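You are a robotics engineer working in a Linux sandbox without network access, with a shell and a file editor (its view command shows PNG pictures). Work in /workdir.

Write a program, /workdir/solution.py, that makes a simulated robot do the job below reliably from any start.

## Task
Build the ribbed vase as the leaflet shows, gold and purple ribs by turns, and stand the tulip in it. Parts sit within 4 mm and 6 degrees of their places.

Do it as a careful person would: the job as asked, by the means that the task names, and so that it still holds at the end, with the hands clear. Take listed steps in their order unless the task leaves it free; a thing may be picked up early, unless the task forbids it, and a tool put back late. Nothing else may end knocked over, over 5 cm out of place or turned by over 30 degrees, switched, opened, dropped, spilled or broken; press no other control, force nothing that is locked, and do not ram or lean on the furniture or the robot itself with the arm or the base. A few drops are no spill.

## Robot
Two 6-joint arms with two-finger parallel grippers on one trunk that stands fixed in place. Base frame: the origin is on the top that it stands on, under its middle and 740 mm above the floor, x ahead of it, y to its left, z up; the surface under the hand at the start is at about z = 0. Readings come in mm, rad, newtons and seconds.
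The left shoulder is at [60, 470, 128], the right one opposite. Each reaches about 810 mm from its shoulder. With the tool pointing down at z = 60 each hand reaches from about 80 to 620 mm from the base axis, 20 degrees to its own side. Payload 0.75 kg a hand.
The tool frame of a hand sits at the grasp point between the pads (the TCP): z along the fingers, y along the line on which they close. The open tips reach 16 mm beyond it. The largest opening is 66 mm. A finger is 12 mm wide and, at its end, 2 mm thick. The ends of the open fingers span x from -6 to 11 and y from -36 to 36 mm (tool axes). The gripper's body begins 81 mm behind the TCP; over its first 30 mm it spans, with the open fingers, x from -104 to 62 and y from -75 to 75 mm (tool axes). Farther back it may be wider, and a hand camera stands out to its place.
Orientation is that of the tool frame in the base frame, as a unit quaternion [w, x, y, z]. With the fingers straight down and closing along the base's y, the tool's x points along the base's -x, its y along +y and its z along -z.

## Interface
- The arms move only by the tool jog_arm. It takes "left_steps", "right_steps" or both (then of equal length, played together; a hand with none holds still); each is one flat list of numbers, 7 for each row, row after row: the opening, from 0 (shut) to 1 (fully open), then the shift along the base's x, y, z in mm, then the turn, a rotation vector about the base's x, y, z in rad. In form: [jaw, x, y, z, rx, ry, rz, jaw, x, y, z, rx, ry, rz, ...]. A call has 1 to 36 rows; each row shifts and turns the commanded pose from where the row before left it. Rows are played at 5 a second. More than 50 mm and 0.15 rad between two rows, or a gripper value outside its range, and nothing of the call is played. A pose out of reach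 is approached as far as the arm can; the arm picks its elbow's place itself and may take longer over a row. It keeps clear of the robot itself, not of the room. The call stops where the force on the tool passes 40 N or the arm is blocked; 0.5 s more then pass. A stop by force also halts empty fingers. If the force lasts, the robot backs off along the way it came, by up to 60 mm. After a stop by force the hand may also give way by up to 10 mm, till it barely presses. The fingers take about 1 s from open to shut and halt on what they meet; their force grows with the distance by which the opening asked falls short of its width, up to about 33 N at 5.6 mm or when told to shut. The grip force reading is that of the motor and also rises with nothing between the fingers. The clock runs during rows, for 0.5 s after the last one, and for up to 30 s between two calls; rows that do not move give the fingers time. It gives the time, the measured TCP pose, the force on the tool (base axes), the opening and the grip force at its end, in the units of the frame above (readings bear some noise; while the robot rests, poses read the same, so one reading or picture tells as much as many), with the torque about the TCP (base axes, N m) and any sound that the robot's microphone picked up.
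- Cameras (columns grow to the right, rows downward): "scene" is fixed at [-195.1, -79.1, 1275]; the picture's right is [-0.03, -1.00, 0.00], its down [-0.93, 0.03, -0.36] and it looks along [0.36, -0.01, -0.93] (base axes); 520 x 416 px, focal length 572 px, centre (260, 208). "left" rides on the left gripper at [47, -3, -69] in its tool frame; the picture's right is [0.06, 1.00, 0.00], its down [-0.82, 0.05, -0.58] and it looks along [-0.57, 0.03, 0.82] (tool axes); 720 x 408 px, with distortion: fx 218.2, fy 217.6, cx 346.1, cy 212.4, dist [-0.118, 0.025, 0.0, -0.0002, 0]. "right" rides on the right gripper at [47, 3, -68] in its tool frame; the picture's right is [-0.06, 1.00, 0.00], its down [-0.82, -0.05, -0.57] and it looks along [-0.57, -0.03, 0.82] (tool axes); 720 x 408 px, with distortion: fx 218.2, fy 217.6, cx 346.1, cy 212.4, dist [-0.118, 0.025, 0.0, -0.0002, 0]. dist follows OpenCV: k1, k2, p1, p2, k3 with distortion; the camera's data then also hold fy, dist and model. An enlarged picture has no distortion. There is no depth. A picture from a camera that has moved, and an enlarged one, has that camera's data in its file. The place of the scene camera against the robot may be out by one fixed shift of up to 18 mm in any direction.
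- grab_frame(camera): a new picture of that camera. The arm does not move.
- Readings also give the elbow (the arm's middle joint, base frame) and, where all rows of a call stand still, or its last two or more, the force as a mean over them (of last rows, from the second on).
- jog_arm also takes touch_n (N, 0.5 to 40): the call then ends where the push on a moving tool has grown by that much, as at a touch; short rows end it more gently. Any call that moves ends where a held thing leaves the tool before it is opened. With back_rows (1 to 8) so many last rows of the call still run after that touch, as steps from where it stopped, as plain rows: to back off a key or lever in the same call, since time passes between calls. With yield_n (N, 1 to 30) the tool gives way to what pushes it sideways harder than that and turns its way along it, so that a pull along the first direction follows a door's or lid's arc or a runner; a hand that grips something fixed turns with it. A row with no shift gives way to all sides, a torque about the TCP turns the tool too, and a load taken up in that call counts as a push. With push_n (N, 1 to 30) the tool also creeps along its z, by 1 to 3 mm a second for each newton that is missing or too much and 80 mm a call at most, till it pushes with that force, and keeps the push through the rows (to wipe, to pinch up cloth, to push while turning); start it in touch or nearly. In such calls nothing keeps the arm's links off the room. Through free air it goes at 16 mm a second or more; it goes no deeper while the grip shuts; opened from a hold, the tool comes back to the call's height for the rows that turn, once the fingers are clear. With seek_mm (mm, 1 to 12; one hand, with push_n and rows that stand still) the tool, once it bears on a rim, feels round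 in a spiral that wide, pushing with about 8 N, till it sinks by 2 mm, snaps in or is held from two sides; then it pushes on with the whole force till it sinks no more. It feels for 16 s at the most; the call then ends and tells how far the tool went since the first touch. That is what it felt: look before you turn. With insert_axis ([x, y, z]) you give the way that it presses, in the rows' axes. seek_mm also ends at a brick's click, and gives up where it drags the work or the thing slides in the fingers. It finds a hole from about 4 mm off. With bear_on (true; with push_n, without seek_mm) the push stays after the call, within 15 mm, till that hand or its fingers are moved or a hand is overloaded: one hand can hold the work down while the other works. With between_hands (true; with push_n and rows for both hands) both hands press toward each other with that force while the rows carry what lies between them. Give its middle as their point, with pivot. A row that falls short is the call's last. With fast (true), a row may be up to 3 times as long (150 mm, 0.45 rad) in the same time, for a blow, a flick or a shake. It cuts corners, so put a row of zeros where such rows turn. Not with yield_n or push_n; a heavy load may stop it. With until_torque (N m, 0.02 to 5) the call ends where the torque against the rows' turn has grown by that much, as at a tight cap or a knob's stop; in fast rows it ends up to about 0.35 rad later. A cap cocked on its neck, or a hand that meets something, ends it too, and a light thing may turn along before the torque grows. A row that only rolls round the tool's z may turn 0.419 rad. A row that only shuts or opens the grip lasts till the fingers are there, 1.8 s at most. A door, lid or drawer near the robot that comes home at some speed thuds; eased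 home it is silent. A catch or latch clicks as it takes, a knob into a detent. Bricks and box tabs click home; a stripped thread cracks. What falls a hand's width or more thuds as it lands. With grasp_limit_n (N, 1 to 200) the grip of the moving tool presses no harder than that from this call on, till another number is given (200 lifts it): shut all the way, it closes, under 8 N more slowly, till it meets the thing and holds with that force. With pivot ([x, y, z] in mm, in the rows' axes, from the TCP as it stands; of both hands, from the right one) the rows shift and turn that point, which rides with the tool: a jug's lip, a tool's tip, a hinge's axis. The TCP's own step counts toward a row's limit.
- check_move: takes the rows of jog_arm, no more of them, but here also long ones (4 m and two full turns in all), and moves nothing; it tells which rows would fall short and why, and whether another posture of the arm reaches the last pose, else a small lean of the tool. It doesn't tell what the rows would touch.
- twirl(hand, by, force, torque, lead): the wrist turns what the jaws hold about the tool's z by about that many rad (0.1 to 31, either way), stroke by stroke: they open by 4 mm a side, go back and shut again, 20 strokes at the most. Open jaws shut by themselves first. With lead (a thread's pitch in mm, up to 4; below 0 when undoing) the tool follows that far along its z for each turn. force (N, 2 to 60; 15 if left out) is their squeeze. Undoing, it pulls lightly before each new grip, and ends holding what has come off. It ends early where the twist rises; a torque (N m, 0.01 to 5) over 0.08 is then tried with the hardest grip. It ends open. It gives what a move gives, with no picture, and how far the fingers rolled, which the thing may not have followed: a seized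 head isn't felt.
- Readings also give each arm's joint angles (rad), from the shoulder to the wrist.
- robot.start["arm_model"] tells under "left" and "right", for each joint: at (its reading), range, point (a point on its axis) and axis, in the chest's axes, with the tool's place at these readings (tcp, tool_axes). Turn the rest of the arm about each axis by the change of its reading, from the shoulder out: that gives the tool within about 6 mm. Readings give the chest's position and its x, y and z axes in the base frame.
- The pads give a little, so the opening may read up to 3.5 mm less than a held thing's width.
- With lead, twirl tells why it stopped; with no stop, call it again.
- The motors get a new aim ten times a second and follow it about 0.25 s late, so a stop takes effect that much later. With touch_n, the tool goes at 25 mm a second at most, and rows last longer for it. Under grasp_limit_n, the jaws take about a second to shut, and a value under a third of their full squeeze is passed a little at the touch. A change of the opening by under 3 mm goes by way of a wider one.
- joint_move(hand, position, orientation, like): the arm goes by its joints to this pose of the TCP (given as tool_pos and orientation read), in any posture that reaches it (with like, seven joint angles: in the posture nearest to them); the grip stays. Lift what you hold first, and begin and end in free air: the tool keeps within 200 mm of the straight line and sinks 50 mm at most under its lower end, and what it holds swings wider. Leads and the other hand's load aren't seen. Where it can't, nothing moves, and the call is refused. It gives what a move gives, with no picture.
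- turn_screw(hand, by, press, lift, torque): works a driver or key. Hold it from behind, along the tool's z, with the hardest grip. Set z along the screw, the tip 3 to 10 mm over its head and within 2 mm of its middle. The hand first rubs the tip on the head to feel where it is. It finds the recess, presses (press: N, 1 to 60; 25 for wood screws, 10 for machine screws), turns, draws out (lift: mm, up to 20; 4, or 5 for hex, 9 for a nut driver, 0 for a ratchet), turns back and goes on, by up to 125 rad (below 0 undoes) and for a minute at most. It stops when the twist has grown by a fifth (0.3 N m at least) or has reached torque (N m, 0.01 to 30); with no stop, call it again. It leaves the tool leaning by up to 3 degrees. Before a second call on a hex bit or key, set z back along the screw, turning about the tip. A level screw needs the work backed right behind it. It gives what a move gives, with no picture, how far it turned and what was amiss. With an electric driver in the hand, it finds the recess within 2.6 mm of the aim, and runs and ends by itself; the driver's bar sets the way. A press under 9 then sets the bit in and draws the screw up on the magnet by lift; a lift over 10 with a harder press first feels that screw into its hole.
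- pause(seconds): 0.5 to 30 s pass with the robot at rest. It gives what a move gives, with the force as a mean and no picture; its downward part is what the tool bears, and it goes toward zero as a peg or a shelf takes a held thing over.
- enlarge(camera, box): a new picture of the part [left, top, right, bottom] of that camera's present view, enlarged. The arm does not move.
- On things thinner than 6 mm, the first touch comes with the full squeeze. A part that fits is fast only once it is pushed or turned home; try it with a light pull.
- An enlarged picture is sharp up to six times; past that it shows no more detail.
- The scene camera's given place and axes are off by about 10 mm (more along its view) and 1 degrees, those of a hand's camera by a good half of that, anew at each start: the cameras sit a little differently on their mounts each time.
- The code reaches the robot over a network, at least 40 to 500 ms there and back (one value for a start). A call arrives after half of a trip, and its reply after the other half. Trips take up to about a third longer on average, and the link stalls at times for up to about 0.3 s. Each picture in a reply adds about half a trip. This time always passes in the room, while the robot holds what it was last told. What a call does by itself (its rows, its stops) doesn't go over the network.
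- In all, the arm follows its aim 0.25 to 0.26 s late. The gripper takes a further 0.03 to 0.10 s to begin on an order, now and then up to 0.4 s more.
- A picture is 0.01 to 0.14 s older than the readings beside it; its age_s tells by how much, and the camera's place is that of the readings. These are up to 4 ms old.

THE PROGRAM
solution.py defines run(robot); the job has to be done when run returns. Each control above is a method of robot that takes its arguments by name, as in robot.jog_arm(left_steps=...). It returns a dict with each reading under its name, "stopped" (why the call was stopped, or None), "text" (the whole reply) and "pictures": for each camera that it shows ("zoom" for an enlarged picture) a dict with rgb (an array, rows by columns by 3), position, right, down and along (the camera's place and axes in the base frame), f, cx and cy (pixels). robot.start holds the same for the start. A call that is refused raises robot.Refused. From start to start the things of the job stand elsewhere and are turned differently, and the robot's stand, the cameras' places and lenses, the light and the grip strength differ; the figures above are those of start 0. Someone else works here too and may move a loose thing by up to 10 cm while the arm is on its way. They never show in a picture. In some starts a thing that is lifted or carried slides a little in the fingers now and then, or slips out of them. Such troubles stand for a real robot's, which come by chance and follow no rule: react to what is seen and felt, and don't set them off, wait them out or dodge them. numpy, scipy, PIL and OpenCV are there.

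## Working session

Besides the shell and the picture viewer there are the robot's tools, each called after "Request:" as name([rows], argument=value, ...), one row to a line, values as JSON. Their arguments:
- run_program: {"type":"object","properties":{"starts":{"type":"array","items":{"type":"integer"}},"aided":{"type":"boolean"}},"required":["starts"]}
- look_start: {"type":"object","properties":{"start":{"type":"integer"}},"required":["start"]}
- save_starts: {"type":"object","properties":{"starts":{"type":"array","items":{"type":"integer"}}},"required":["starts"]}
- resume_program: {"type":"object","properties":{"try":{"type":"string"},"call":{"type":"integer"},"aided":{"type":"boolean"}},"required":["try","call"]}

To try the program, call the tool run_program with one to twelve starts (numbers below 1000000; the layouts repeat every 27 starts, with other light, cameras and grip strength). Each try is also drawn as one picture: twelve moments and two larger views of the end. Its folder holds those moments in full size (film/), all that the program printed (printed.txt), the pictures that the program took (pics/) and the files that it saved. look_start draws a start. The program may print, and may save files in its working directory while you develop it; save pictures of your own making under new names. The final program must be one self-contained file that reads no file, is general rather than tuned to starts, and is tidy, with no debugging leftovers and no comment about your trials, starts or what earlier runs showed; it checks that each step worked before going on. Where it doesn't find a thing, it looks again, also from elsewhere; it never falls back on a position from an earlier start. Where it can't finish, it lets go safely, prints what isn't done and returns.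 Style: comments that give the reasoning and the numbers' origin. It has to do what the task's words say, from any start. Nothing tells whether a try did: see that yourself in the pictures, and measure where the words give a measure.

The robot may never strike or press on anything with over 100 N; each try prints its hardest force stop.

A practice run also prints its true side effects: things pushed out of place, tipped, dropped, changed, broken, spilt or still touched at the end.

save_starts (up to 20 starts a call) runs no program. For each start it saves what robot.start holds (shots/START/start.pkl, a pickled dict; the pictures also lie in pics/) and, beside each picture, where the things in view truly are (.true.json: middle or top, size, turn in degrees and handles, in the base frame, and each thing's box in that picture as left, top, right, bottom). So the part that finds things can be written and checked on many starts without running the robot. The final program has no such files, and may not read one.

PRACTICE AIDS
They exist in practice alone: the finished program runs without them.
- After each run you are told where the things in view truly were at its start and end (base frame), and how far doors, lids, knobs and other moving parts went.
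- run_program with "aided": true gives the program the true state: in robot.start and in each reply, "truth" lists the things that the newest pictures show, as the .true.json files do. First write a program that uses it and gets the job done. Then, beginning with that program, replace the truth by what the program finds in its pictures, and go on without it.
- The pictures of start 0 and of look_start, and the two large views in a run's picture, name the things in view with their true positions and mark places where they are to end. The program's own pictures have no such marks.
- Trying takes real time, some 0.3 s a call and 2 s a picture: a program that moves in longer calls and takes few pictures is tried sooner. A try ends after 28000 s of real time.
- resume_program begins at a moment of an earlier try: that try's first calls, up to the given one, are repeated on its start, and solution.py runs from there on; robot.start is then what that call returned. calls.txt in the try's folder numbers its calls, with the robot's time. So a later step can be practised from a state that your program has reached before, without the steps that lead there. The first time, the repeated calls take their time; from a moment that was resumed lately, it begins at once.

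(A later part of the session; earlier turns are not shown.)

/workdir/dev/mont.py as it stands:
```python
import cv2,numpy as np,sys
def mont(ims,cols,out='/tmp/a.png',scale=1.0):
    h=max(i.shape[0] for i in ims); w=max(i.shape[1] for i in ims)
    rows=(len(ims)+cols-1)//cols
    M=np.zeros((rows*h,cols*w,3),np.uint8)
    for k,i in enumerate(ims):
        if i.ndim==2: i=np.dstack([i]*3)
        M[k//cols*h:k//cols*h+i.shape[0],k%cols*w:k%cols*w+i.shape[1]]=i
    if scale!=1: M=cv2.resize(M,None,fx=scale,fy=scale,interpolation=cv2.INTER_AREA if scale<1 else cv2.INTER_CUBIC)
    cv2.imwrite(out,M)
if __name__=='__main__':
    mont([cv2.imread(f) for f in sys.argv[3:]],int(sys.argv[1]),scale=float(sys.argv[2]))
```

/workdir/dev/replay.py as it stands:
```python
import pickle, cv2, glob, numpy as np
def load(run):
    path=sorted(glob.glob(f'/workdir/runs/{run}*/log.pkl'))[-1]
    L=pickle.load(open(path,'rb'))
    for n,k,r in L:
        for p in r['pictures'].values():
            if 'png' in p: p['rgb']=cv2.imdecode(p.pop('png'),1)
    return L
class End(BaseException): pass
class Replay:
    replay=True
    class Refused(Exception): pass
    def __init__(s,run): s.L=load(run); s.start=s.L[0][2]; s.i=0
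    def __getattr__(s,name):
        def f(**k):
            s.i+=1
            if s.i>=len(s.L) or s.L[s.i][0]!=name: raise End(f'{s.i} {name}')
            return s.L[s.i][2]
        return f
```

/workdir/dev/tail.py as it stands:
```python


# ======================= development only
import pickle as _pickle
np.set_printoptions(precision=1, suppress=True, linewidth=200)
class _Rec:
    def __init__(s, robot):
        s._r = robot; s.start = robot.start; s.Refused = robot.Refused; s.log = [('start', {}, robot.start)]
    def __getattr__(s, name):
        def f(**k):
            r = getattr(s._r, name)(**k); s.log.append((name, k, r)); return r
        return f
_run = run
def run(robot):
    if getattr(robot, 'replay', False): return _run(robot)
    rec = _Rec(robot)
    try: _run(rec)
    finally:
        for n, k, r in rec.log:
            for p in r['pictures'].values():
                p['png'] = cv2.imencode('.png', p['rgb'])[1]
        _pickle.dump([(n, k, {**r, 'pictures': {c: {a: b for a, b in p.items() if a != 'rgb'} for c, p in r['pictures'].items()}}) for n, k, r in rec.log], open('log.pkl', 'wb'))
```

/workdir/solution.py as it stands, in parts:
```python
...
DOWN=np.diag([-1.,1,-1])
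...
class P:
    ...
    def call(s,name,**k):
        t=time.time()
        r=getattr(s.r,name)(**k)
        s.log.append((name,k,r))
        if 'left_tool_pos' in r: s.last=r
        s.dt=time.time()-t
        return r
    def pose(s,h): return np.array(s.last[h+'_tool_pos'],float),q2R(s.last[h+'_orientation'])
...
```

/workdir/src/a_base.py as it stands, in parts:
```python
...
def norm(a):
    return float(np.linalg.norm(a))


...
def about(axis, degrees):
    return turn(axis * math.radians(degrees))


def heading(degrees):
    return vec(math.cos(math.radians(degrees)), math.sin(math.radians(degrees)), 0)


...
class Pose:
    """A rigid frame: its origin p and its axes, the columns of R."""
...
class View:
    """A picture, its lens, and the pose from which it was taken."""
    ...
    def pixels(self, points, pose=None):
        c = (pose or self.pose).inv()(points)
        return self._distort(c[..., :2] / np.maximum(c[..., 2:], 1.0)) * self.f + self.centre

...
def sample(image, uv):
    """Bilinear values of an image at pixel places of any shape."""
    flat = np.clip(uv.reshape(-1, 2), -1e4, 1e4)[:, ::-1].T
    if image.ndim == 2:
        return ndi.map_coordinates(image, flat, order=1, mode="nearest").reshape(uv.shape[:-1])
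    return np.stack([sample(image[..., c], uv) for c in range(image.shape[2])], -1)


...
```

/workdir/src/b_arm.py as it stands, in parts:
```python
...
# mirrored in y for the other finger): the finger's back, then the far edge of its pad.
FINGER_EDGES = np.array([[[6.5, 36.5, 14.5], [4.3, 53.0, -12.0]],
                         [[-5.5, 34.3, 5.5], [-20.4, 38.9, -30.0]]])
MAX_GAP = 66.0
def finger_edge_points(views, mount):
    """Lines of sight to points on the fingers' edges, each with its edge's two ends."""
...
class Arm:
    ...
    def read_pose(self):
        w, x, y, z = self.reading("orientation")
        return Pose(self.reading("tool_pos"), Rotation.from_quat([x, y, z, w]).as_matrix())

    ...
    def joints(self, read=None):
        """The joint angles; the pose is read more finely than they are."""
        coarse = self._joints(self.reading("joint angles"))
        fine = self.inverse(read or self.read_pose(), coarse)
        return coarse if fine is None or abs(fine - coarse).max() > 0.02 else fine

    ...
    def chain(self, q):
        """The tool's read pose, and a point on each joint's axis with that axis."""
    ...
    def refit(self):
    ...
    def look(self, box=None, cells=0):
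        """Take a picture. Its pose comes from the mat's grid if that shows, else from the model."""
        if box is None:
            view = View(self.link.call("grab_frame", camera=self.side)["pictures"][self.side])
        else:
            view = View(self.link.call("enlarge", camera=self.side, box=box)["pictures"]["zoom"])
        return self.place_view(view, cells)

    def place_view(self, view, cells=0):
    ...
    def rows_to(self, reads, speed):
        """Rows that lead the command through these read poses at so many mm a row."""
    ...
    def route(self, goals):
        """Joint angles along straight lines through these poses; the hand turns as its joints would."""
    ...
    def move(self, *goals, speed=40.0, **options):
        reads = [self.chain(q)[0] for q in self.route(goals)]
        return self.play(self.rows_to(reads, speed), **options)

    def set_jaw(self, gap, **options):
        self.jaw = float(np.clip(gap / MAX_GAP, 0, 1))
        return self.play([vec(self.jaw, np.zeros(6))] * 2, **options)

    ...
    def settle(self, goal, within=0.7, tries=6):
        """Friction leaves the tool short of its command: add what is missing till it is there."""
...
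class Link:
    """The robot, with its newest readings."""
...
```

View /tmp/a.png

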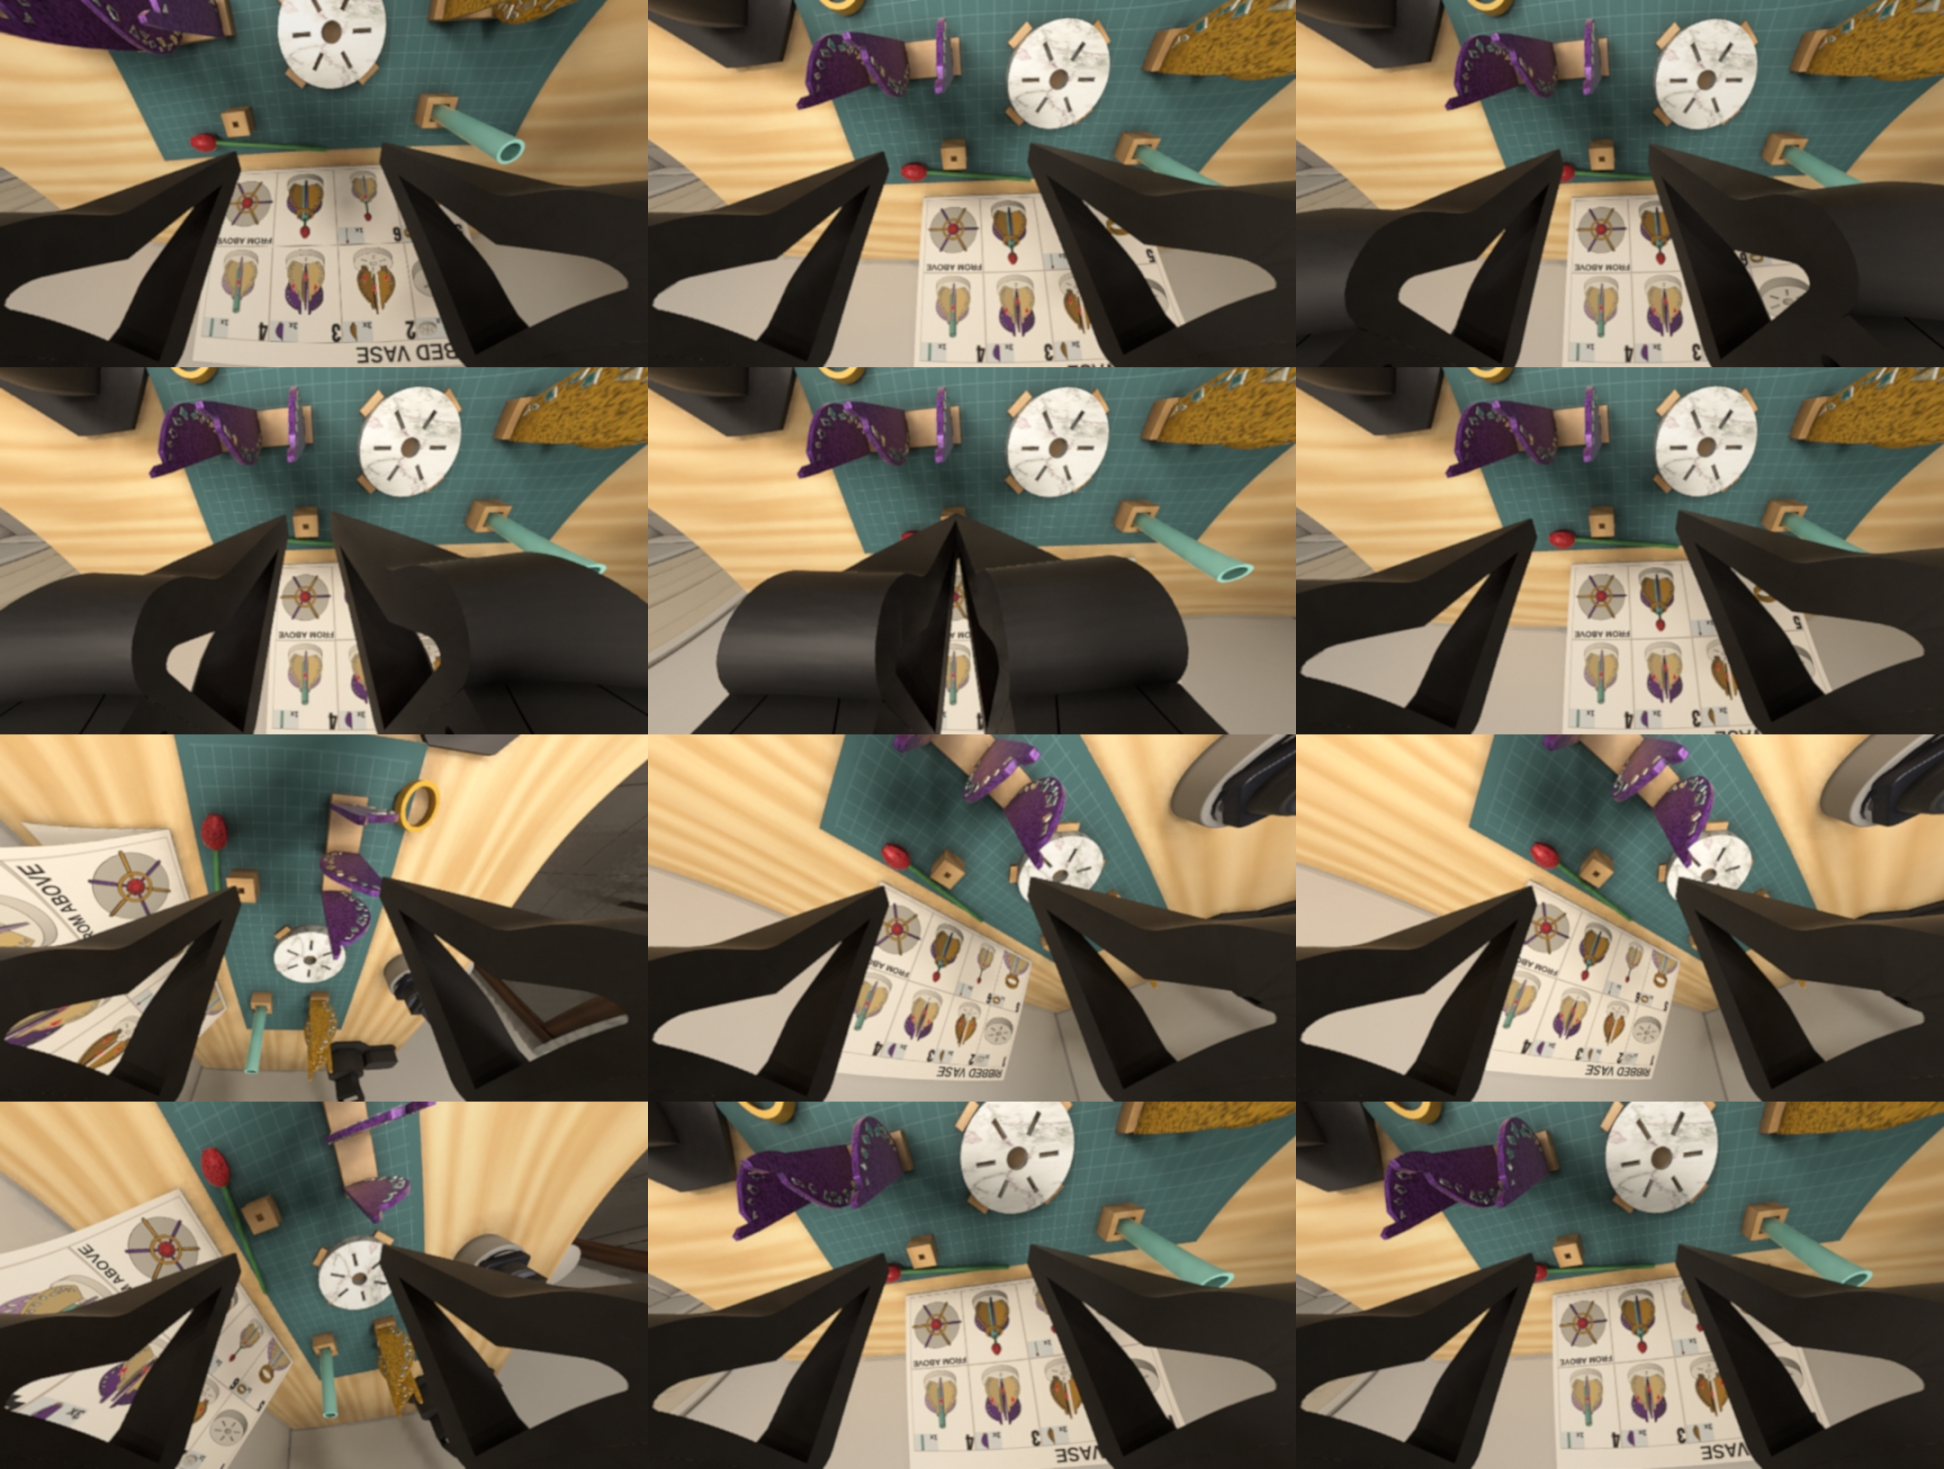

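```bash
cd /workdir; cat /tmp/h.py; ls /tmp/*.py; sed -n 1,60p runs/006_start2/solution.py | tail -35
```

```text
import sys; sys.path.insert(0,'dev')
exec(open('src/a_base.py').read()+open('src/b_arm.py').read())
from replay import *; from mont import mont
import time
np.set_printoptions(precision=1,suppress=True,linewidth=220)
class Rb: pass
ims=[];S=[]
for run in ('006_start2','006_start6','006_start11'):
    L=load(run); rb=Rb(); rb.start=L[0][2]; link=Link(rb)
    A={h:Arm(link,h) for h in ('left','right')}; V={h:[] for h in A}; pe={h:[] for h in A}
    for h,a in A.items(): a.errors[:2]=[-250,60]; V[h].append(a.place_view(View(rb.start['pictures'][h]),8))
    for n,k,r in L[1:]:
        link.state.update(r)
        if n=='grab_frame':
            h=k['camera']; a=A[h]; pred=a.pose(); v=a.place_view(View(r['pictures'][h]),1 if len(a.fixes)<8 else 0)
            pe[h].append(norm(pred.p-v.tool.p) if v.fixed else -1)
            if a.gap()>65: V[h].append(v)
    for h,a in A.items():
        m0=a.errors[14:17].copy(); fp=finger_edge_points(V[h][:9],a.read_mount); S.append((fp,a.mount()))
        a.finger_points=fp; f0=a._finger_miss(a.errors); a.refit()
        print(run,h,np.array(pe[h])[[0,4,5,6,7,8,9,10,12,14,16,18,20,22]],m0,a.errors[14:17],len(fp[0]),'miss px',(f0*3).std().round(2),(a._finger_miss(a.errors)*3).std().round(2))
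def res(x):
    out=[]
    for i,((s,ends),m) in enumerate(S):
        E=x[:12].reshape(2,2,3).copy(); E[...,2]=FINGER_EDGES[...,2]
        e=E[(ends[:,0,0]<0).astype(int)]*np.stack([0*ends[:,0,0]+1,np.sign(ends[:,0,1]),0*ends[:,0,0]+1],1)[:,None]
        d=x[12+4*i:16+4*i]; mm=Pose([0,0,0],turn(EZ*d[3]/1000))@m.shifted(d[:3])
        out.append((s@mm.R.T*unit(np.cross(e[:,0]-mm.p,e[:,1]-mm.p))).sum(1)*218)
    return np.concatenate(out)
o=least_squares(lambda x:np.r_[res(x),x[12:]/np.tile([.5,.5,1.5,8],6),(x[:12]-FINGER_EDGES.ravel())/4],np.r_[FINGER_EDGES.ravel(),np.zeros(24)],loss='soft_l1')
print(o.x[:12].reshape(4,3),o.x[12:].reshape(-1,4),res(o.x).std())
/tmp/a.py
/tmp/b.py
/tmp/c.py
/tmp/d.py
/tmp/e.py
/tmp/f.py
/tmp/g.py
/tmp/h.py
        return r
    def pose(s,h): return np.array(s.last[h+'_tool_pos'],float),q2R(s.last[h+'_orientation'])
    def go(s,h,p=None,R=None,jaw=None,step=30,hold=1,**k):
        p0,R0=s.cmd[h]
        p=p0 if p is None else np.array(p,float); R=R0 if R is None else R
        if jaw is not None: s.jaw[h]=jaw
        d=p-p0; w=Rot.from_matrix(R@R0.T).as_rotvec()
        n=max(1,int(np.ceil(max(np.linalg.norm(d)/step,np.linalg.norm(w)/0.12))))
        rows=[[s.jaw[h],*(d/n),*(w/n)]]*n+[[s.jaw[h],0,0,0,0,0,0]]*hold
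        for i in range(0,len(rows),36):
            r=s.call('jog_arm',**{h+'_steps':[float(x) for row in rows[i:i+36] for x in row]},**k)
        s.cmd[h]=(p,R)
        pm,Rm=s.pose(h)
        print(h,'go',p.round(1),'err',(pm-p).round(1),np.degrees(Rot.from_matrix(Rm@R.T).as_rotvec()).round(1),'F',r[h+'_wrist_force'],'stop',r['stopped'],list(r['pictures']),'t',r['time_s'],'dt %.1f'%s.dt)
        return r
    def save(s): pickle.dump(s.log,open('log.pkl','wb'))
def run(robot):
    s=P(robot); rng=np.random.default_rng(1)
    t=[x for x in robot.start['truth'] if 'tube' in x['name']][0]['centre']; F=np.array([t[0]-100,t[1]-150,0.])
    def shot(h): s.call('grab_frame',camera=h)
    try:
        s.go('left',[300,330,280],DOWN)
        for h,sg in (('right',-1),('left',1)):
            s.go(h,F+[10,sg*120,240],DOWN); shot(h)
            for j in (.6,.3,0,1):
                s.go(h,jaw=j,hold=3); shot(h)
            for i in range(14):
                p=F+[rng.uniform(-20,50),sg*rng.uniform(40,220),rng.uniform(205,250)]
                R=Rz(rng.uniform(-70,70)-sg*35)@Ry(rng.uniform(-15,25))@DOWN
                s.go(h,p,R); shot(h)
                if i%2:
                    s.go(h,p+[0,0,25],R); s.go(h,p,R); shot(h)
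            s.go(h,[300,sg*330,280],DOWN)
    finally:
        s.save()
```

```bash
cd /workdir; python3 - <<'E'
import json,glob
rows=[]
for s in range(27):
    T={}
    for f in glob.glob(f'shots/{s}/pics/*.true.json'):
        for t in json.load(open(f))['things']:
            if 'rib' not in t['name']: T[t['name']]=t
    foot=T['marble vase foot']['centre']
    def rel(n):
        t=T.get(n)
        if not t: return None
        return [round(t['centre'][0]-foot[0]),round(t['centre'][1]-foot[1]),round(t['centre'][2])],t['yaw'],t['tilt'],t['foot_top_z']
    print(s,foot[:2],'collar',rel('gold vase collar'),'tulip',rel('red glitter tulip'),'leaf',rel('vase leaflet')[:2])
E
```

```text
0 [265.0, -100.0] collar ([-1, -307, 15], -161.0, 0, [8.0, 21.0]) tulip ([103, -34, 18], -50.0, 86, [-7.0, 44.0]) leaf ([295, 0, 133], -90.0)
1 [315.0, -50.0] collar ([116, -259, 15], 87.0, 0, [8.0, 21.0]) tulip ([63, -164, 19], -179.0, 86, [-5.0, 44.0]) leaf ([279, 83, 133], -91.0)
2 [215.0, -50.0] collar ([-119, -254, 14], -170.0, 15, [-1.0, 29.0]) tulip ([143, -121, 19], -9.0, 86, [-8.0, 46.0]) leaf ([295, 0, 133], -90.0)Traceback (most recent call last):
  File "<stdin>", line 8, in <module>
KeyError: 'marble vase foot'
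```

```bash
cd /workdir; cat > dev/layouts.py <<'E'
import json,glob
def layout(s):
    T={}
    for f in glob.glob(f'/workdir/shots/{s}/pics/*.true.json'):
        for t in json.load(open(f))['things']:
            if 'rib' not in t['name']: T[t['name']]=t
    return T
if __name__=='__main__':
  for s in range(27):
    T=layout(s)
    if s+27<40:
        for k,v in layout(s+27).items(): T.setdefault(k,v)
    foot=T['marble vase foot']['centre'] if 'marble vase foot' in T else [T['teal project board']['centre'][0]-25,T['teal project board']['centre'][1]]
    def rel(n):
        t=T.get(n)
        if not t: return [None]*2
        return [round(t['centre'][0]-foot[0]),round(t['centre'][1]-foot[1]),round(t['centre'][2])],t['yaw'],t['tilt']
    print(s,foot[:2],'collar',rel('gold vase collar'),'tulip',rel('red glitter tulip'),'leaf',rel('vase leaflet')[:2])
E
python3 dev/layouts.py
```

```text
0 [265.0, -100.0] collar ([-1, -307, 15], -161.0, 0) tulip ([103, -34, 18], -50.0, 86) leaf ([295, 0, 133], -90.0)
1 [315.0, -50.0] collar ([116, -259, 15], 87.0, 0) tulip ([63, -164, 19], -179.0, 86) leaf ([279, 83, 133], -91.0)
2 [215.0, -50.0] collar ([-119, -254, 14], -170.0, 15) tulip ([143, -121, 19], -9.0, 86) leaf ([295, 0, 133], -90.0)Traceback (most recent call last):
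  File "/workdir/dev/layouts.py", line 13, in <module>
    foot=T['marble vase foot']['centre'] if 'marble vase foot' in T else [T['teal project board']['centre'][0]-25,T['teal project board']['centre'][1]]
                                                                          ~^^^^^^^^^^^^^^^^^^^^^^
KeyError: 'teal project board'
```

```bash
cd /workdir; ls shots/3/pics; python3 -c "
import json,glob
for f in glob.glob('shots/3/pics/*.true.json'): print(f,[t['name'] for t in json.load(open(f))['things']])"
```

```text
000_left.json
000_left.png
000_left.true.json
000_right.json
000_right.png
000_right.true.json
000_scene.json
000_scene.png
000_scene.true.json
shots/3/pics/000_scene.true.json ['gold vase rib', 'purple vase rib', 'gold vase rib', 'purple vase rib', 'gold vase rib', 'purple vase rib', 'teal vase tube', 'gold vase collar', 'red glitter tulip']
shots/3/pics/000_right.true.json ['gold vase rib', 'purple vase rib', 'gold vase rib', 'purple vase rib', 'gold vase rib', 'purple vase rib', 'teal vase tube', 'gold vase collar', 'red glitter tulip']
shots/3/pics/000_left.true.json ['gold vase rib', 'purple vase rib', 'gold vase rib', 'purple vase rib', 'gold vase rib', 'purple vase rib', 'teal vase tube', 'gold vase collar', 'red glitter tulip']
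```

```bash
cd /workdir; python3 - <<'E'
import re
s=open('dev/layouts.py').read()
s=re.sub(r"    foot=.*\n","    foot=[T['teal vase tube']['centre'][0]-100,T['teal vase tube']['centre'][1]-150]\n",s)
open('dev/layouts.py','w').write(s)
E
python3 dev/layouts.py
```

```text
0 [265.0, -100.0] collar ([-1, -307, 15], -161.0, 0) tulip ([103, -34, 18], -50.0, 86) leaf ([295, 0, 133], -90.0)
1 [315.0, -50.0] collar ([116, -259, 15], 87.0, 0) tulip ([63, -164, 19], -179.0, 86) leaf ([279, 83, 133], -91.0)
2 [215.0, -50.0] collar ([-119, -254, 14], -170.0, 15) tulip ([143, -121, 19], -9.0, 86) leaf ([295, 0, 133], -90.0)
3 [215.0, 0.0] collar ([120, 75, 15], 8.0, 0) tulip ([123, -101, 19], 179.0, 86) leaf [None, None]
4 [265.0, -100.0] collar ([-32, -341, 11], -82.0, 9) tulip ([113, -40, 18], -39.0, 86) leaf ([299, 11, 133], -91.0)
5 [215.0, -100.0] collar ([93, -306, 15], 153.0, 0) tulip ([154, -34, 15], 16.0, 89) leaf ([295, 0, 133], -90.0)
6 [265.0, -100.0] collar ([111, -302, 15], 38.0, 0) tulip ([103, -75, 16], 118.0, 88) leaf ([295, 0, 133], -90.0)
7 [265.0, -100.0] collar ([142, -281, 15], 152.0, 0) tulip ([63, -121, 19], 147.0, 86) leaf ([286, -10, 133], -88.0)
8 [215.0, -50.0] collar ([77, -307, 15], -92.0, 0) tulip ([146, -68, 15], -157.0, 89) leaf ([291, -4, 133], -89.0)
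9 [215.0, -100.0] collar ([126, -247, 15], 126.0, 0) tulip ([160, -108, 15], 165.0, 89) leaf ([295, 0, 133], -90.0)
10 [265.0, -100.0] collar ([52, -300, 15], 23.0, 0) tulip ([123, -29, 19], 26.0, 86) leaf ([295, 0, 133], -90.0)
11 [215.0, -50.0] collar ([134, -223, 15], -172.0, 0) tulip ([152, -73, 15], -158.0, 89) leaf ([295, 0, 133], -90.0)
12 [265.0, -100.0] collar ([150, -311, 13], -129.0, 14) tulip ([106, -40, 19], -32.0, 86) leaf ([295, 0, 133], -90.0)
13 [215.0, -50.0] collar ([156, -281, 15], -15.0, 0) tulip ([147, -161, 16], -15.0, 84) leaf ([295, 0, 133], -90.0)
14 [265.0, -100.0] collar ([83, -309, 15], -89.0, 0) tulip ([54, -110, 28], 121.0, 92) leaf ([288, -35, 133], -89.0)
15 [215.0, -50.0] collar ([5, -339, 11], -57.0, 10) tulip ([151, -148, 15], 23.0, 89) leaf ([295, 0, 133], -90.0)
16 [215.0, -100.0] collar ([11, -372, 7], -140.0, 0) tulip ([118, -58, 18], -43.0, 85) leaf ([302, 16, 133], -90.0)
17 [265.0, -100.0] collar ([-56, -329, 13], 95.0, 12) tulip ([142, -30, 19], 7.0, 86) leaf ([290, 19, 133], -89.0)
18 [315.0, -50.0] collar ([-56, -306, 15], 153.0, 0) tulip ([63, -121, 19], -36.0, 86) leaf ([281, -116, 133], -91.0)
19 [265.0, -100.0] collar ([-125, -147, 13], -118.0, 12) tulip ([108, -39, 18], -53.0, 85) leaf ([295, 0, 133], -90.0)
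20 [265.0, -100.0] collar ([86, -292, 15], 70.0, 0) tulip ([135, -102, 19], -174.0, 86) leaf ([295, 0, 133], -90.0)
21 [215.0, -100.0] collar ([38, -126, 15], 176.0, 0) tulip ([155, -73, 19], -176.0, 86) leaf ([295, 0, 133], -90.0)
22 [265.0, -100.0] collar ([-20, -299, 15], -6.0, 0) tulip ([157, -46, 19], -179.0, 86) leaf ([294, 10, 133], -92.0)
23 [215.0, -50.0] collar ([75, -253, 15], -61.0, 0) tulip ([124, -109, 19], 0.0, 86) leaf ([290, 8, 133], -88.0)
24 [215.0, -50.0] collar ([62, -331, 12], -98.0, 12) tulip ([127, -50, 15], 38.0, 89) leaf ([295, 0, 133], -90.0)
25 [215.0, -50.0] collar ([57, -206, 15], 16.0, 0) tulip ([182, -104, 11], 179.0, 86) leaf ([299, 1, 133], -91.0)
26 [265.0, -100.0] collar ([170, -302, 12], 49.0, 12) tulip ([113, -85, 18], -49.0, 85) leaf ([295, 0, 133], -90.0)
```

```bash
cd /workdir; python3 - <<'E'
s=open('src/b_arm.py').read()
s=s.replace("""[[[6.5, 36.5, 14.5], [4.3, 53.0, -12.0]],
                         [[-5.5, 34.3, 5.5], [-20.4, 38.9, -30.0]]]""","""[[[8.2, 37.0, 14.5], [1.6, 63.0, -12.0]],
                         [[-5.1, 34.3, 5.5], [-18.1, 37.9, -30.0]]]""")
open('src/b_arm.py','w').write(s)
E
python3 /tmp/h.py
```

```text
006_start2 left [2.3 0.2 7.6 0.8 0.6 1.7 0.9 0.5 0.5 0.5 1.  0.4 0.5 0.5] [6.1 2.2 1.8] [6.1 2.  1.8] 34 miss px 1.64 1.63
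006_start2 right [2.1 0.2 5.1 1.8 1.1 1.4 0.6 0.3 1.1 0.7 0.6 0.8 1.  1.7] [-4.3  0.8 -1.7] [-4.3  0.7 -1.7] 37 miss px 1.1 1.1
006_start6 left [ 4.   0.6 10.   1.1  0.7  0.5  1.5  1.   0.4  0.5  1.1  1.1  0.3  0.6] [ 3.5 -6.  -7.4] [ 3.5 -6.1 -7.4] 34 miss px 2.09 2.06
006_start6 right [9.2 0.2 4.8 1.2 1.  1.3 0.6 0.5 1.1 1.  0.5 1.  1.6 2.3] [-5.2  0.8  4.1] [-5.2  0.6  4.1] 36 miss px 1.41 1.44
006_start11 left [33.3  0.2 11.   4.   1.1  2.   1.   0.4  0.7  0.7  0.9  0.3  0.5  0.7] [ 7.2  4.5 -9.1] [ 7.1  4.4 -9.1] 35 miss px 2.44 2.42
006_start11 right [4.2 0.3 4.5 1.2 1.1 1.4 0.8 0.5 1.1 1.6 0.5 0.7 1.  1.7] [-2.5 -2.9  1. ] [-2.5 -3.1  1. ] 43 miss px 1.72 1.74
[[  8.   37.8  14.5]
 [ -0.2  68.4 -12. ]
 [ -3.6  33.5   5.5]
 [-16.3  36.9 -30. ]] [[-0.2  0.8 -2.3 -4.9]
 [ 0.4  0.5  1.7  5.2]
 [-0.5  1.4 -3.3 -2.2]
 [ 0.6  1.1  1.   1.6]
 [-1.   0.1 -3.1  0.8]
 [ 0.4  1.1  4.5  5.7]] 0.6617297967761103
```

```bash
cd /workdir; cat > dev/build.sh <<'E'
#!/bin/bash
# usage: dev/build.sh [extra files...]   (always appends the logging tail)
cd /workdir; cat src/[a-e]_*.py "$@" dev/tail.py > solution.py; python3 -m py_compile solution.py && wc -l solution.py
E
chmod +x dev/build.sh
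cat > dev/p1.py <<'E'


def hand_pose(p, yaw=0.0, tilt=0.0, roll=0.0):
    """Fingers down, the camera on the side that faces away from `yaw`; tilt swings the tips toward yaw."""
    return Pose(p, about(EZ, yaw) @ about(EY, -tilt) @ about(EX, roll) @ DOWN)


def move_both(link, plans, speed=40.0):
    rows = {arm.side: arm.rows_to([arm.chain(q)[0] for q in arm.route(goals)], speed) for arm, goals in plans}
    count = max(map(len, rows.values()))
    for arm, _ in plans:
        rows[arm.side] += [vec(arm.jaw, np.zeros(6))] * (count - len(rows[arm.side]))
    for i in range(0, count, 36):
        reply = link.call("jog_arm", **{s + "_steps": np.ravel(r[i:i + 36]).tolist() for s, r in rows.items()})
        if reply["stopped"] or "out of reach" in reply["text"]:
            print('both stopped', reply['text'][:200])
            for arm, _ in plans:
                arm.command = arm.read_pose()
            return True


def survey(link, arms):
    views = {a: [] for a in arms}
    for a in arms:
        a.errors[:2] = [-250, 60]
        views[a].append(a.place_view(View(link.state["pictures"][a.side]), 8))
    for a, b in (arms, arms[::-1]):
        if not a.fixes:
            a.errors[:4] = b.errors[:4]
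    for x, y, z, yaw, tilt, roll in ((20, 140, 230, 0, 0, 0), (30, 200, 240, 60, -10, 0), (60, 140, 230, -40, 15, 0),
                                    (40, 150, 215, 95, 0, 0), (20, 200, 215, 10, -20, 15), (40, 180, 215, 30, 20, -15)):
        goals = [(a, [hand_pose((x, -a.sign * y, z), a.sign * yaw, tilt, a.sign * roll)]) for a in arms]
        move_both(link, goals)
        for a, g in goals:
            pred = a.pose()
            v = a.look(cells=1)
            views[a].append(v)
            print(a.side[0], int(v.fixed), 'pred', v.tool.p - pred.p, 'goal', v.tool.p - g[0].p, end=' | ')
        print()
    for a in arms:
        a.finger_points = finger_edge_points(views[a], a.read_mount)
        a.refit()
    return views


def run(robot):
    link = Link(robot)
    L, R = arms = [Arm(link, "left"), Arm(link, "right")]
    survey(link, arms)
    # zoom on the foot from above
    L.move(hand_pose((60, 280, 260), -45))
    for p, yaw in (((47, 0, 200), 0), ((47, 0, 110), 0), ((0, -47, 110), -90 + 180), ((0, 35, 70), 90), ((0, 35, 200), 90)):
        g = hand_pose(p, yaw, -10)
        if p[:2] == (0, -47): g = hand_pose((0, 47, 110), 90, -10)
        R.move(g); R.settle(g, 2, 3)
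        v = R.look()
        uv = v.pixels(np.array([0, 0, 30.])); w = 220 * 75 / norm(v.pose.p - [0, 0, 30])
        z = R.look([int(max(0, uv[0] - w)), int(max(0, uv[1] - w)), int(uv[0] + w), int(uv[1] + w)])
        print(v.fixed, z.fixed, v.pose.to(z.pose) * [1, 1, 1, 1e3, 1e3, 1e3], z.size, z.f)
    # the right hand sees the left one
    R.move(hand_pose((20, -150, 280), 90, 40))
    for yaw in (0, -45, -90, -135):
        L.move(hand_pose((40, 130, 215), yaw)); L.look()
        R.look(); R.look([226, 20, 466, 200])
    L.set_jaw(0)
    for yaw in (-90, 0):
        L.move(hand_pose((40, 130, 215), yaw)); L.look()
        R.look(); R.look([226, 20, 466, 200])
E
dev/build.sh dev/p1.py
```

```text
664 solution.py
```

Request:
run_program(starts=[2], aided=true)

```text
start 2: the program ran to its end; ended at 82 s after 71 calls; force stops 0; side effects: none; picture: runs/008_start2/film.png
truly, at the start (base frame, mm): gold vase rib middle [180.0, 85.0, 84.0], turned -180.0 degrees; purple vase rib middle [180.0, -185.0, 84.0], turned -180.0 degrees; gold vase rib middle [190.0, 140.0, 84.0], turned 0.0 degrees; purple vase rib middle [190.0, -240.0, 84.0], turned 0.0 degrees; gold vase rib middle [180.0, 195.0, 84.0], turned -180.0 degrees; purple vase rib middle [180.0, -295.0, 84.0], turned -180.0 degrees; teal vase tube middle [315.0, 100.0, 87.0], turned -90.0 degrees; gold vase collar middle [96.0, -304.0, 14.0], turned -170.0 degrees; red glitter tulip middle [358.0, -171.0, 19.0], turned -9.0 degrees; marble vase foot middle [215.0, -50.0, 19.0], turned -90.0 degrees; teal project board middle [240.0, -50.0, 22.0], turned -90.0 degrees; vase leaflet middle [510.0, -50.0, 133.0], turned -90.0 degrees
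truly, at the end (base frame, mm): gold vase rib middle [180.0, 79.0, 84.0], turned -180.0 degrees; purple vase rib middle [180.0, -185.0, 84.0], turned -180.0 degrees; gold vase rib middle [190.0, 140.0, 84.0], turned 0.0 degrees; purple vase rib middle [190.0, -240.0, 84.0], turned 0.0 degrees; gold vase rib middle [180.0, 195.0, 84.0], turned -180.0 degrees; purple vase rib middle [180.0, -295.0, 84.0], turned -180.0 degrees; teal vase tube middle [315.0, 100.0, 87.0], turned -90.0 degrees; gold vase collar middle [96.0, -304.0, 14.0], turned -170.0 degrees; red glitter tulip middle [358.0, -171.0, 19.0], turned -9.0 degrees; marble vase foot middle [215.0, -50.0, 19.0], turned -90.0 degrees; teal project board middle [240.0, -50.0, 22.0], turned -90.0 degrees; vase leaflet middle [510.0, -50.0, 133.0], turned -90.0 degrees
l 1 pred [ 3.5  0.9 -0.3] goal [ 2.6  4.9 -0.4] | r 1 pred [ 1.5 -1.2 -1.3] goal [ 1.2  1.9 -1. ] | 
l 1 pred [ 7.2 -3.3 -0.2] goal [ 8.6 -6.3 -7.6] | r 1 pred [-3.5 -1.   0.5] goal [-2.1  2.   1.6] | 
l 0 pred [-0.5 -0.2 -0.2] goal [-1.7  4.2 -0.9] | r 0 pred [ 1.1  0.4 -0.2] goal [-1.7 -4.4  5.3] | 
l 1 pred [ 0.2 -1.3  1.5] goal [ 0.2 -2.7 -8.9] | r 0 pred [ 0.2 -1.5  0.2] goal [ 0.6 -1.   0.1] | 
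l 1 pred [-1.  -0.1 -1.8] goal [ 0.1 -0.5 -8.5] | r 1 pred [ 0.3 -0.5  2.6] goal [ 2.  -0.   4.1] | 
l 1 pred [ 0.5  0.5 -0.6] goal [ 0.6  0.1 -7.6] | r 1 pred [-0.2 -0.9 -2. ] goal [-1.5 -1.1 -0.6] | 
True True [ 0.5 -0.   0.1 -0.2  1.8  0.3] [720 411] [579.9 579.9]
True True [ 0.2  0.1 -0.  -0.   1.2  0.3] [720 411] [408.7 408.7]
True True [ 0.3 -0.1  0.2  3.6  0.4  0.1] [720 411] [403.2 403.2]
True True [ 0.1 -0.   0.4  1.4  0.3  0.1] [720 411] [315.2 315.2]
True True [ 0.2 -0.6  0.5  1.7  0.7 -0.3] [720 411] [582.2 582.2]
```

View /workdir/runs/008_start2/film.png

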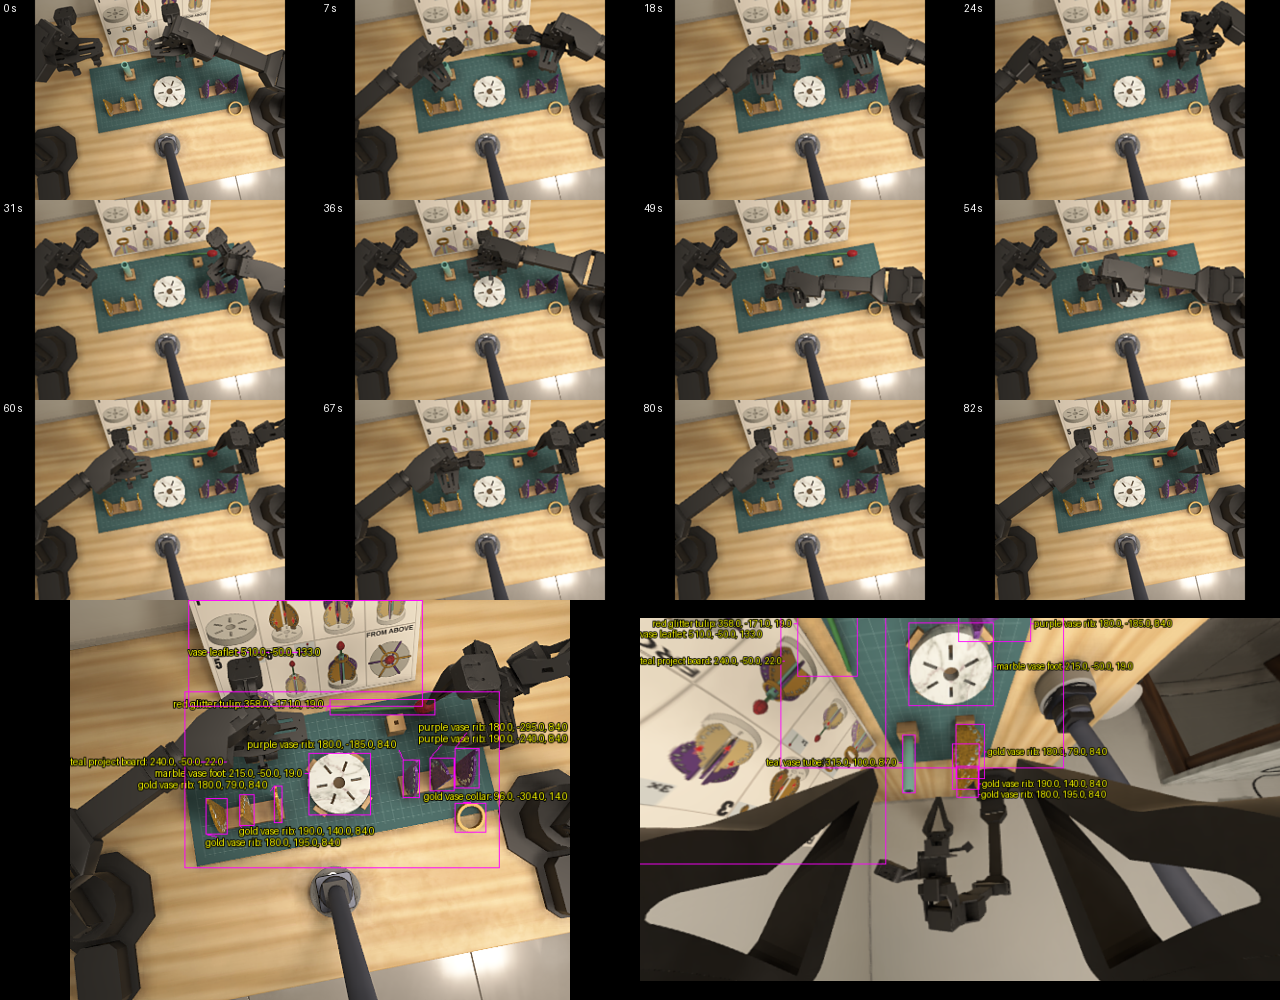

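```bash
cd /workdir; ls runs/008_start2/pics/*.png | tr '\n' ' '; python3 dev/mont.py 2 1 $(ls runs/008_start2/pics/*zoom.png | head -6)
```

```text
runs/008_start2/pics/000_left.png runs/008_start2/pics/000_right.png runs/008_start2/pics/000_scene.png runs/008_start2/pics/002_left.png runs/008_start2/pics/003_right.png runs/008_start2/pics/006_left.png runs/008_start2/pics/007_right.png runs/008_start2/pics/009_left.png runs/008_start2/pics/010_right.png runs/008_start2/pics/014_left.png runs/008_start2/pics/015_right.png runs/008_start2/pics/018_left.png runs/008_start2/pics/019_right.png runs/008_start2/pics/021_left.png runs/008_start2/pics/022_right.png runs/008_start2/pics/027_right.png runs/008_start2/pics/028_zoom.png runs/008_start2/pics/034_right.png runs/008_start2/pics/035_zoom.png runs/008_start2/pics/039_right.png runs/008_start2/pics/040_zoom.png runs/008_start2/pics/046_right.png runs/008_start2/pics/047_zoom.png runs/008_start2/pics/052_right.png runs/008_start2/pics/054_zoom.png runs/008_start2/pics/058_left.png runs/008_start2/pics/059_right.png runs/008_start2/pics/060_zoom.png runs/008_start2/pics/062_left.png runs/008_start2/pics/063_right.png runs/008_start2/pics/064_zoom.png runs/008_start2/pics/067_left.png runs/008_start2/pics/068_right.png runs/008_start2/pics/069_zoom.png runs/008_start2/pics/071_left.png runs/008_start2/pics/072_right.png runs/008_start2/pics/073_zoom.png runs/008_start2/pics/077_left.png runs/008_start2/pics/078_right.png runs/008_start2/pics/079_zoom.png runs/008_start2/pics/082_left.png runs/008_start2/pics/083_right.png runs/008_start2/pics/084_zoom.png 
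```

View /tmp/a.png

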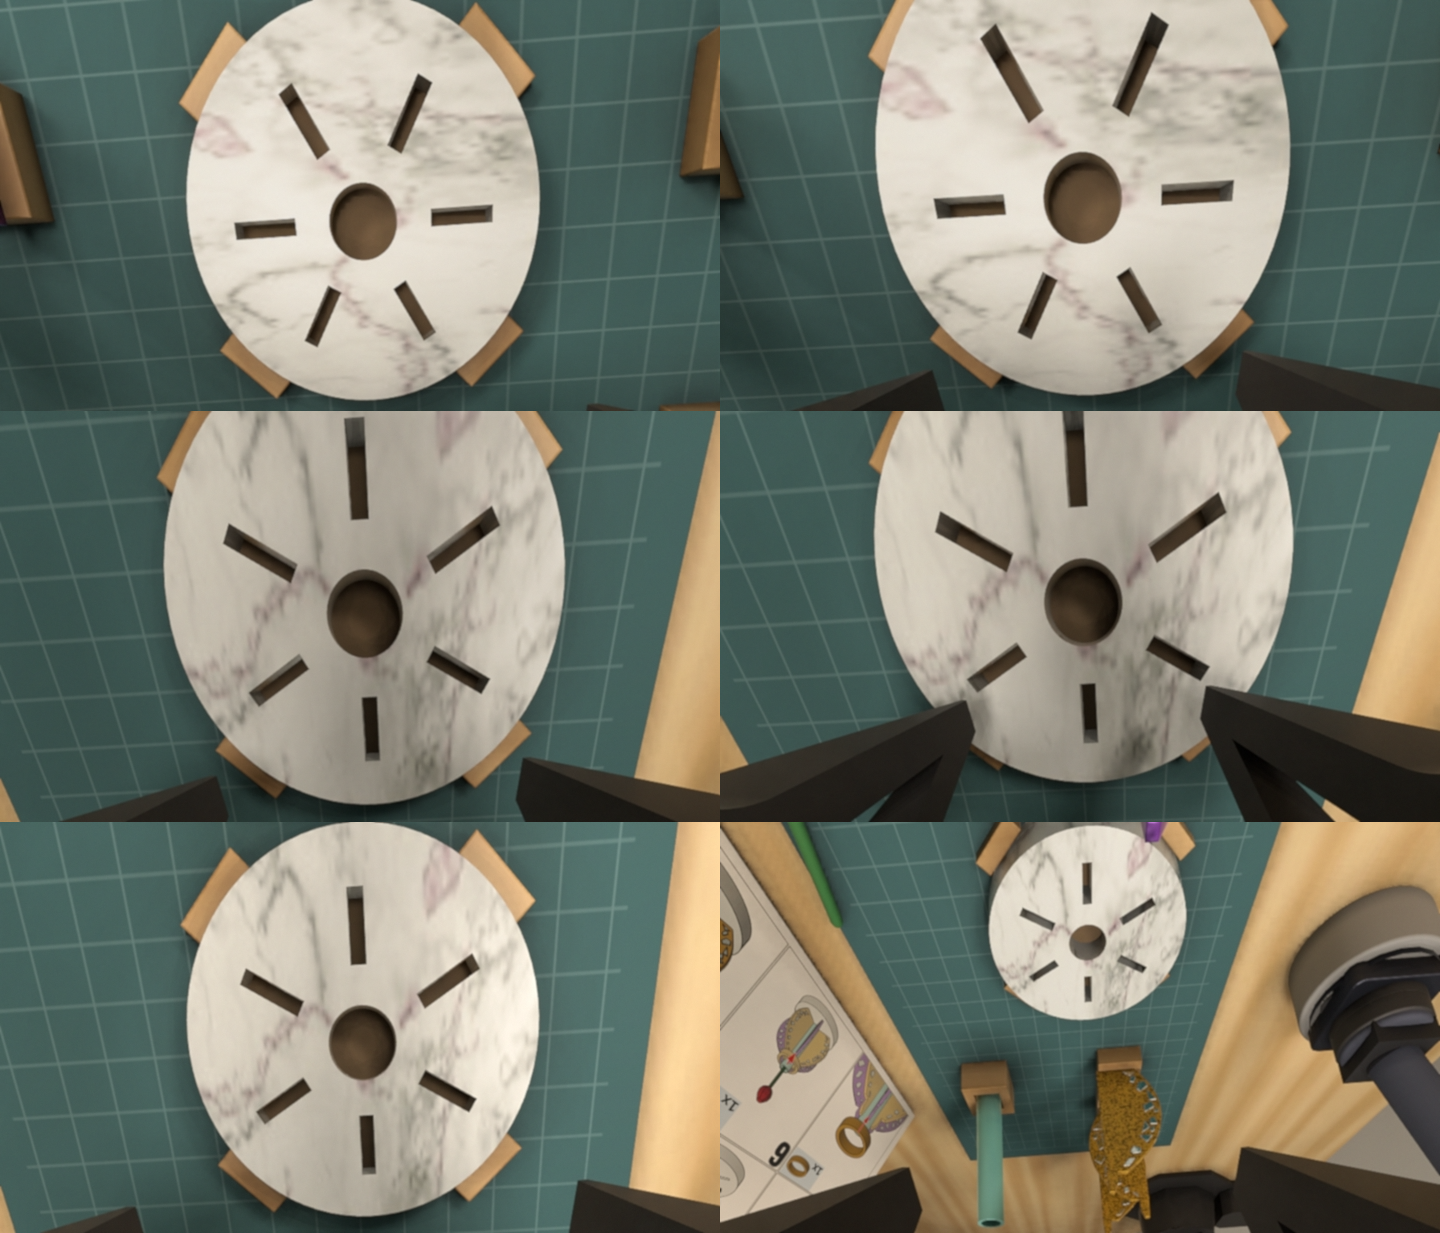

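```bash
cd /workdir; cat > dev/env.py <<'E'
import sys,glob; sys.path.insert(0,'/workdir/dev')
exec(''.join(open(f).read() for f in sorted(glob.glob('/workdir/src/[a-e]_*.py'))))
from replay import *; from mont import mont
import time,pickle
np.set_printoptions(precision=1,suppress=True,linewidth=220)
class Rb: pass
def calib(run, upto=None):
    """replays the looks of a log through the calibration; gives arms and {call index: view}"""
    L=load(run); rb=Rb(); rb.start=L[0][2]; link=Link(rb)
    A={h:Arm(link,h) for h in ('left','right')}; V={}; O={h:[] for h in A}
    for h,a in A.items(): a.errors[:2]=[-250,60]; O[h].append(a.place_view(View(rb.start['pictures'][h]),8))
    for i,(n,k,r) in enumerate(L):
        if i==0: continue
        if upto and i>upto: break
        link.state.update(r)
        if n in('grab_frame','enlarge') and k['camera']!='scene':
            h=k['camera']; a=A[h]; v=a.place_view(View(r['pictures'][h if n=='grab_frame' else 'zoom']),1 if len(O[h])<7 else 0)
            v.side=h; v.q={s:b.joints() for s,b in A.items()}; v.gap={s:b.gap() for s,b in A.items()}; v.zoom=n=='enlarge'; v.truth=r.get('truth'); V[i]=v
            if len(O[h])<7:
                O[h].append(v)
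                if len(O[h])==7: a.finger_points=finger_edge_points(O[h],a.read_mount); a.refit()
    return L,A,V
def plane(v,frame,x0,x1,y0,y1,s):
    X,Y=np.meshgrid(np.arange(x0,x1,1/s),np.arange(y0,y1,1/s))
    uv=v.pixels(frame(np.stack([X,Y,0*X],-1))).astype(np.float32)
    return cv2.remap(np.ascontiguousarray(v.rgb[...,::-1]),uv[...,0],uv[...,1],cv2.INTER_CUBIC)
E
cat > /tmp/a.py <<'E'
exec(open('/workdir/dev/env.py').read())
L,A,V=calib('008')
Z=[v for v in V.values() if v.zoom][:5]
ims=[]
for v in Z:
    for k in range(6):
        F=Pose([0,0,30],about(EZ,30+60*k))
        im=plane(v,F,18,52,-8,8,8); ims.append(im)
        g=im.astype(float).mean(2)
        def edges(p,x0):
            d=np.diff(p); a=np.argmin(d[:len(d)//2]); b=len(d)//2+np.argmax(d[len(d)//2:])
            f=lambda i:(lambda w:(w@np.arange(i-3,i+4))/w.sum())(abs(d[i-3:i+4])) if 3<=i<len(d)-4 else np.nan
            return np.array([f(a),f(b)])/8+x0+1/16
        print(edges(g[:,100:170].mean(1),-8),edges(g[56:72].mean(0),18),end='')
    print()
    r=np.arange(8,17,.1); out=[]
    for a in range(0,360,45):
        p=sample(v.rgb.mean(2),v.pixels(r[:,None]*heading(a)+[0,0,30])); out.append(r[np.argmax(np.diff(p))]+.05)
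    print('hole',np.array(out))
    r=np.arange(60,68,.1); out=[]
    for a in range(0,360,30):
        p=sample(v.rgb.mean(2),v.pixels(r[:,None]*heading(a)+[0,0,30])); out.append(r[np.argmin(np.diff(p))]+.05)
    print('rim',np.array(out))
mont(ims,6)
E
python3 /tmp/a.py; python3 dev/mont.py 2 1 $(ls runs/008_start2/pics/*right.png | tail -6); cp /tmp/a.png /tmp/b.png; python3 /tmp/a.py >/dev/null
```

```text
Traceback (most recent call last):
  File "/tmp/a.py", line 2, in <module>
    L,A,V=calib('008')
          ~~~~~^^^^^^^
  File "<string>", line 9, in calib
  File "/workdir/dev/replay.py", line 3, in load
    path=sorted(glob.glob(f'/workdir/runs/{run}*/log.pkl'))[-1]
         ~~~~~~~~~~~~~~~~~~~~~~~~~~~~~~~~~~~~~~~~~~~~~~~~~~^^^^
IndexError: list index out of range
Traceback (most recent call last):
  File "/tmp/a.py", line 2, in <module>
    L,A,V=calib('008')
          ~~~~~^^^^^^^
  File "<string>", line 9, in calib
  File "/workdir/dev/replay.py", line 3, in load
    path=sorted(glob.glob(f'/workdir/runs/{run}*/log.pkl'))[-1]
         ~~~~~~~~~~~~~~~~~~~~~~~~~~~~~~~~~~~~~~~~~~~~~~~~~~^^^^
IndexError: list index out of range
```

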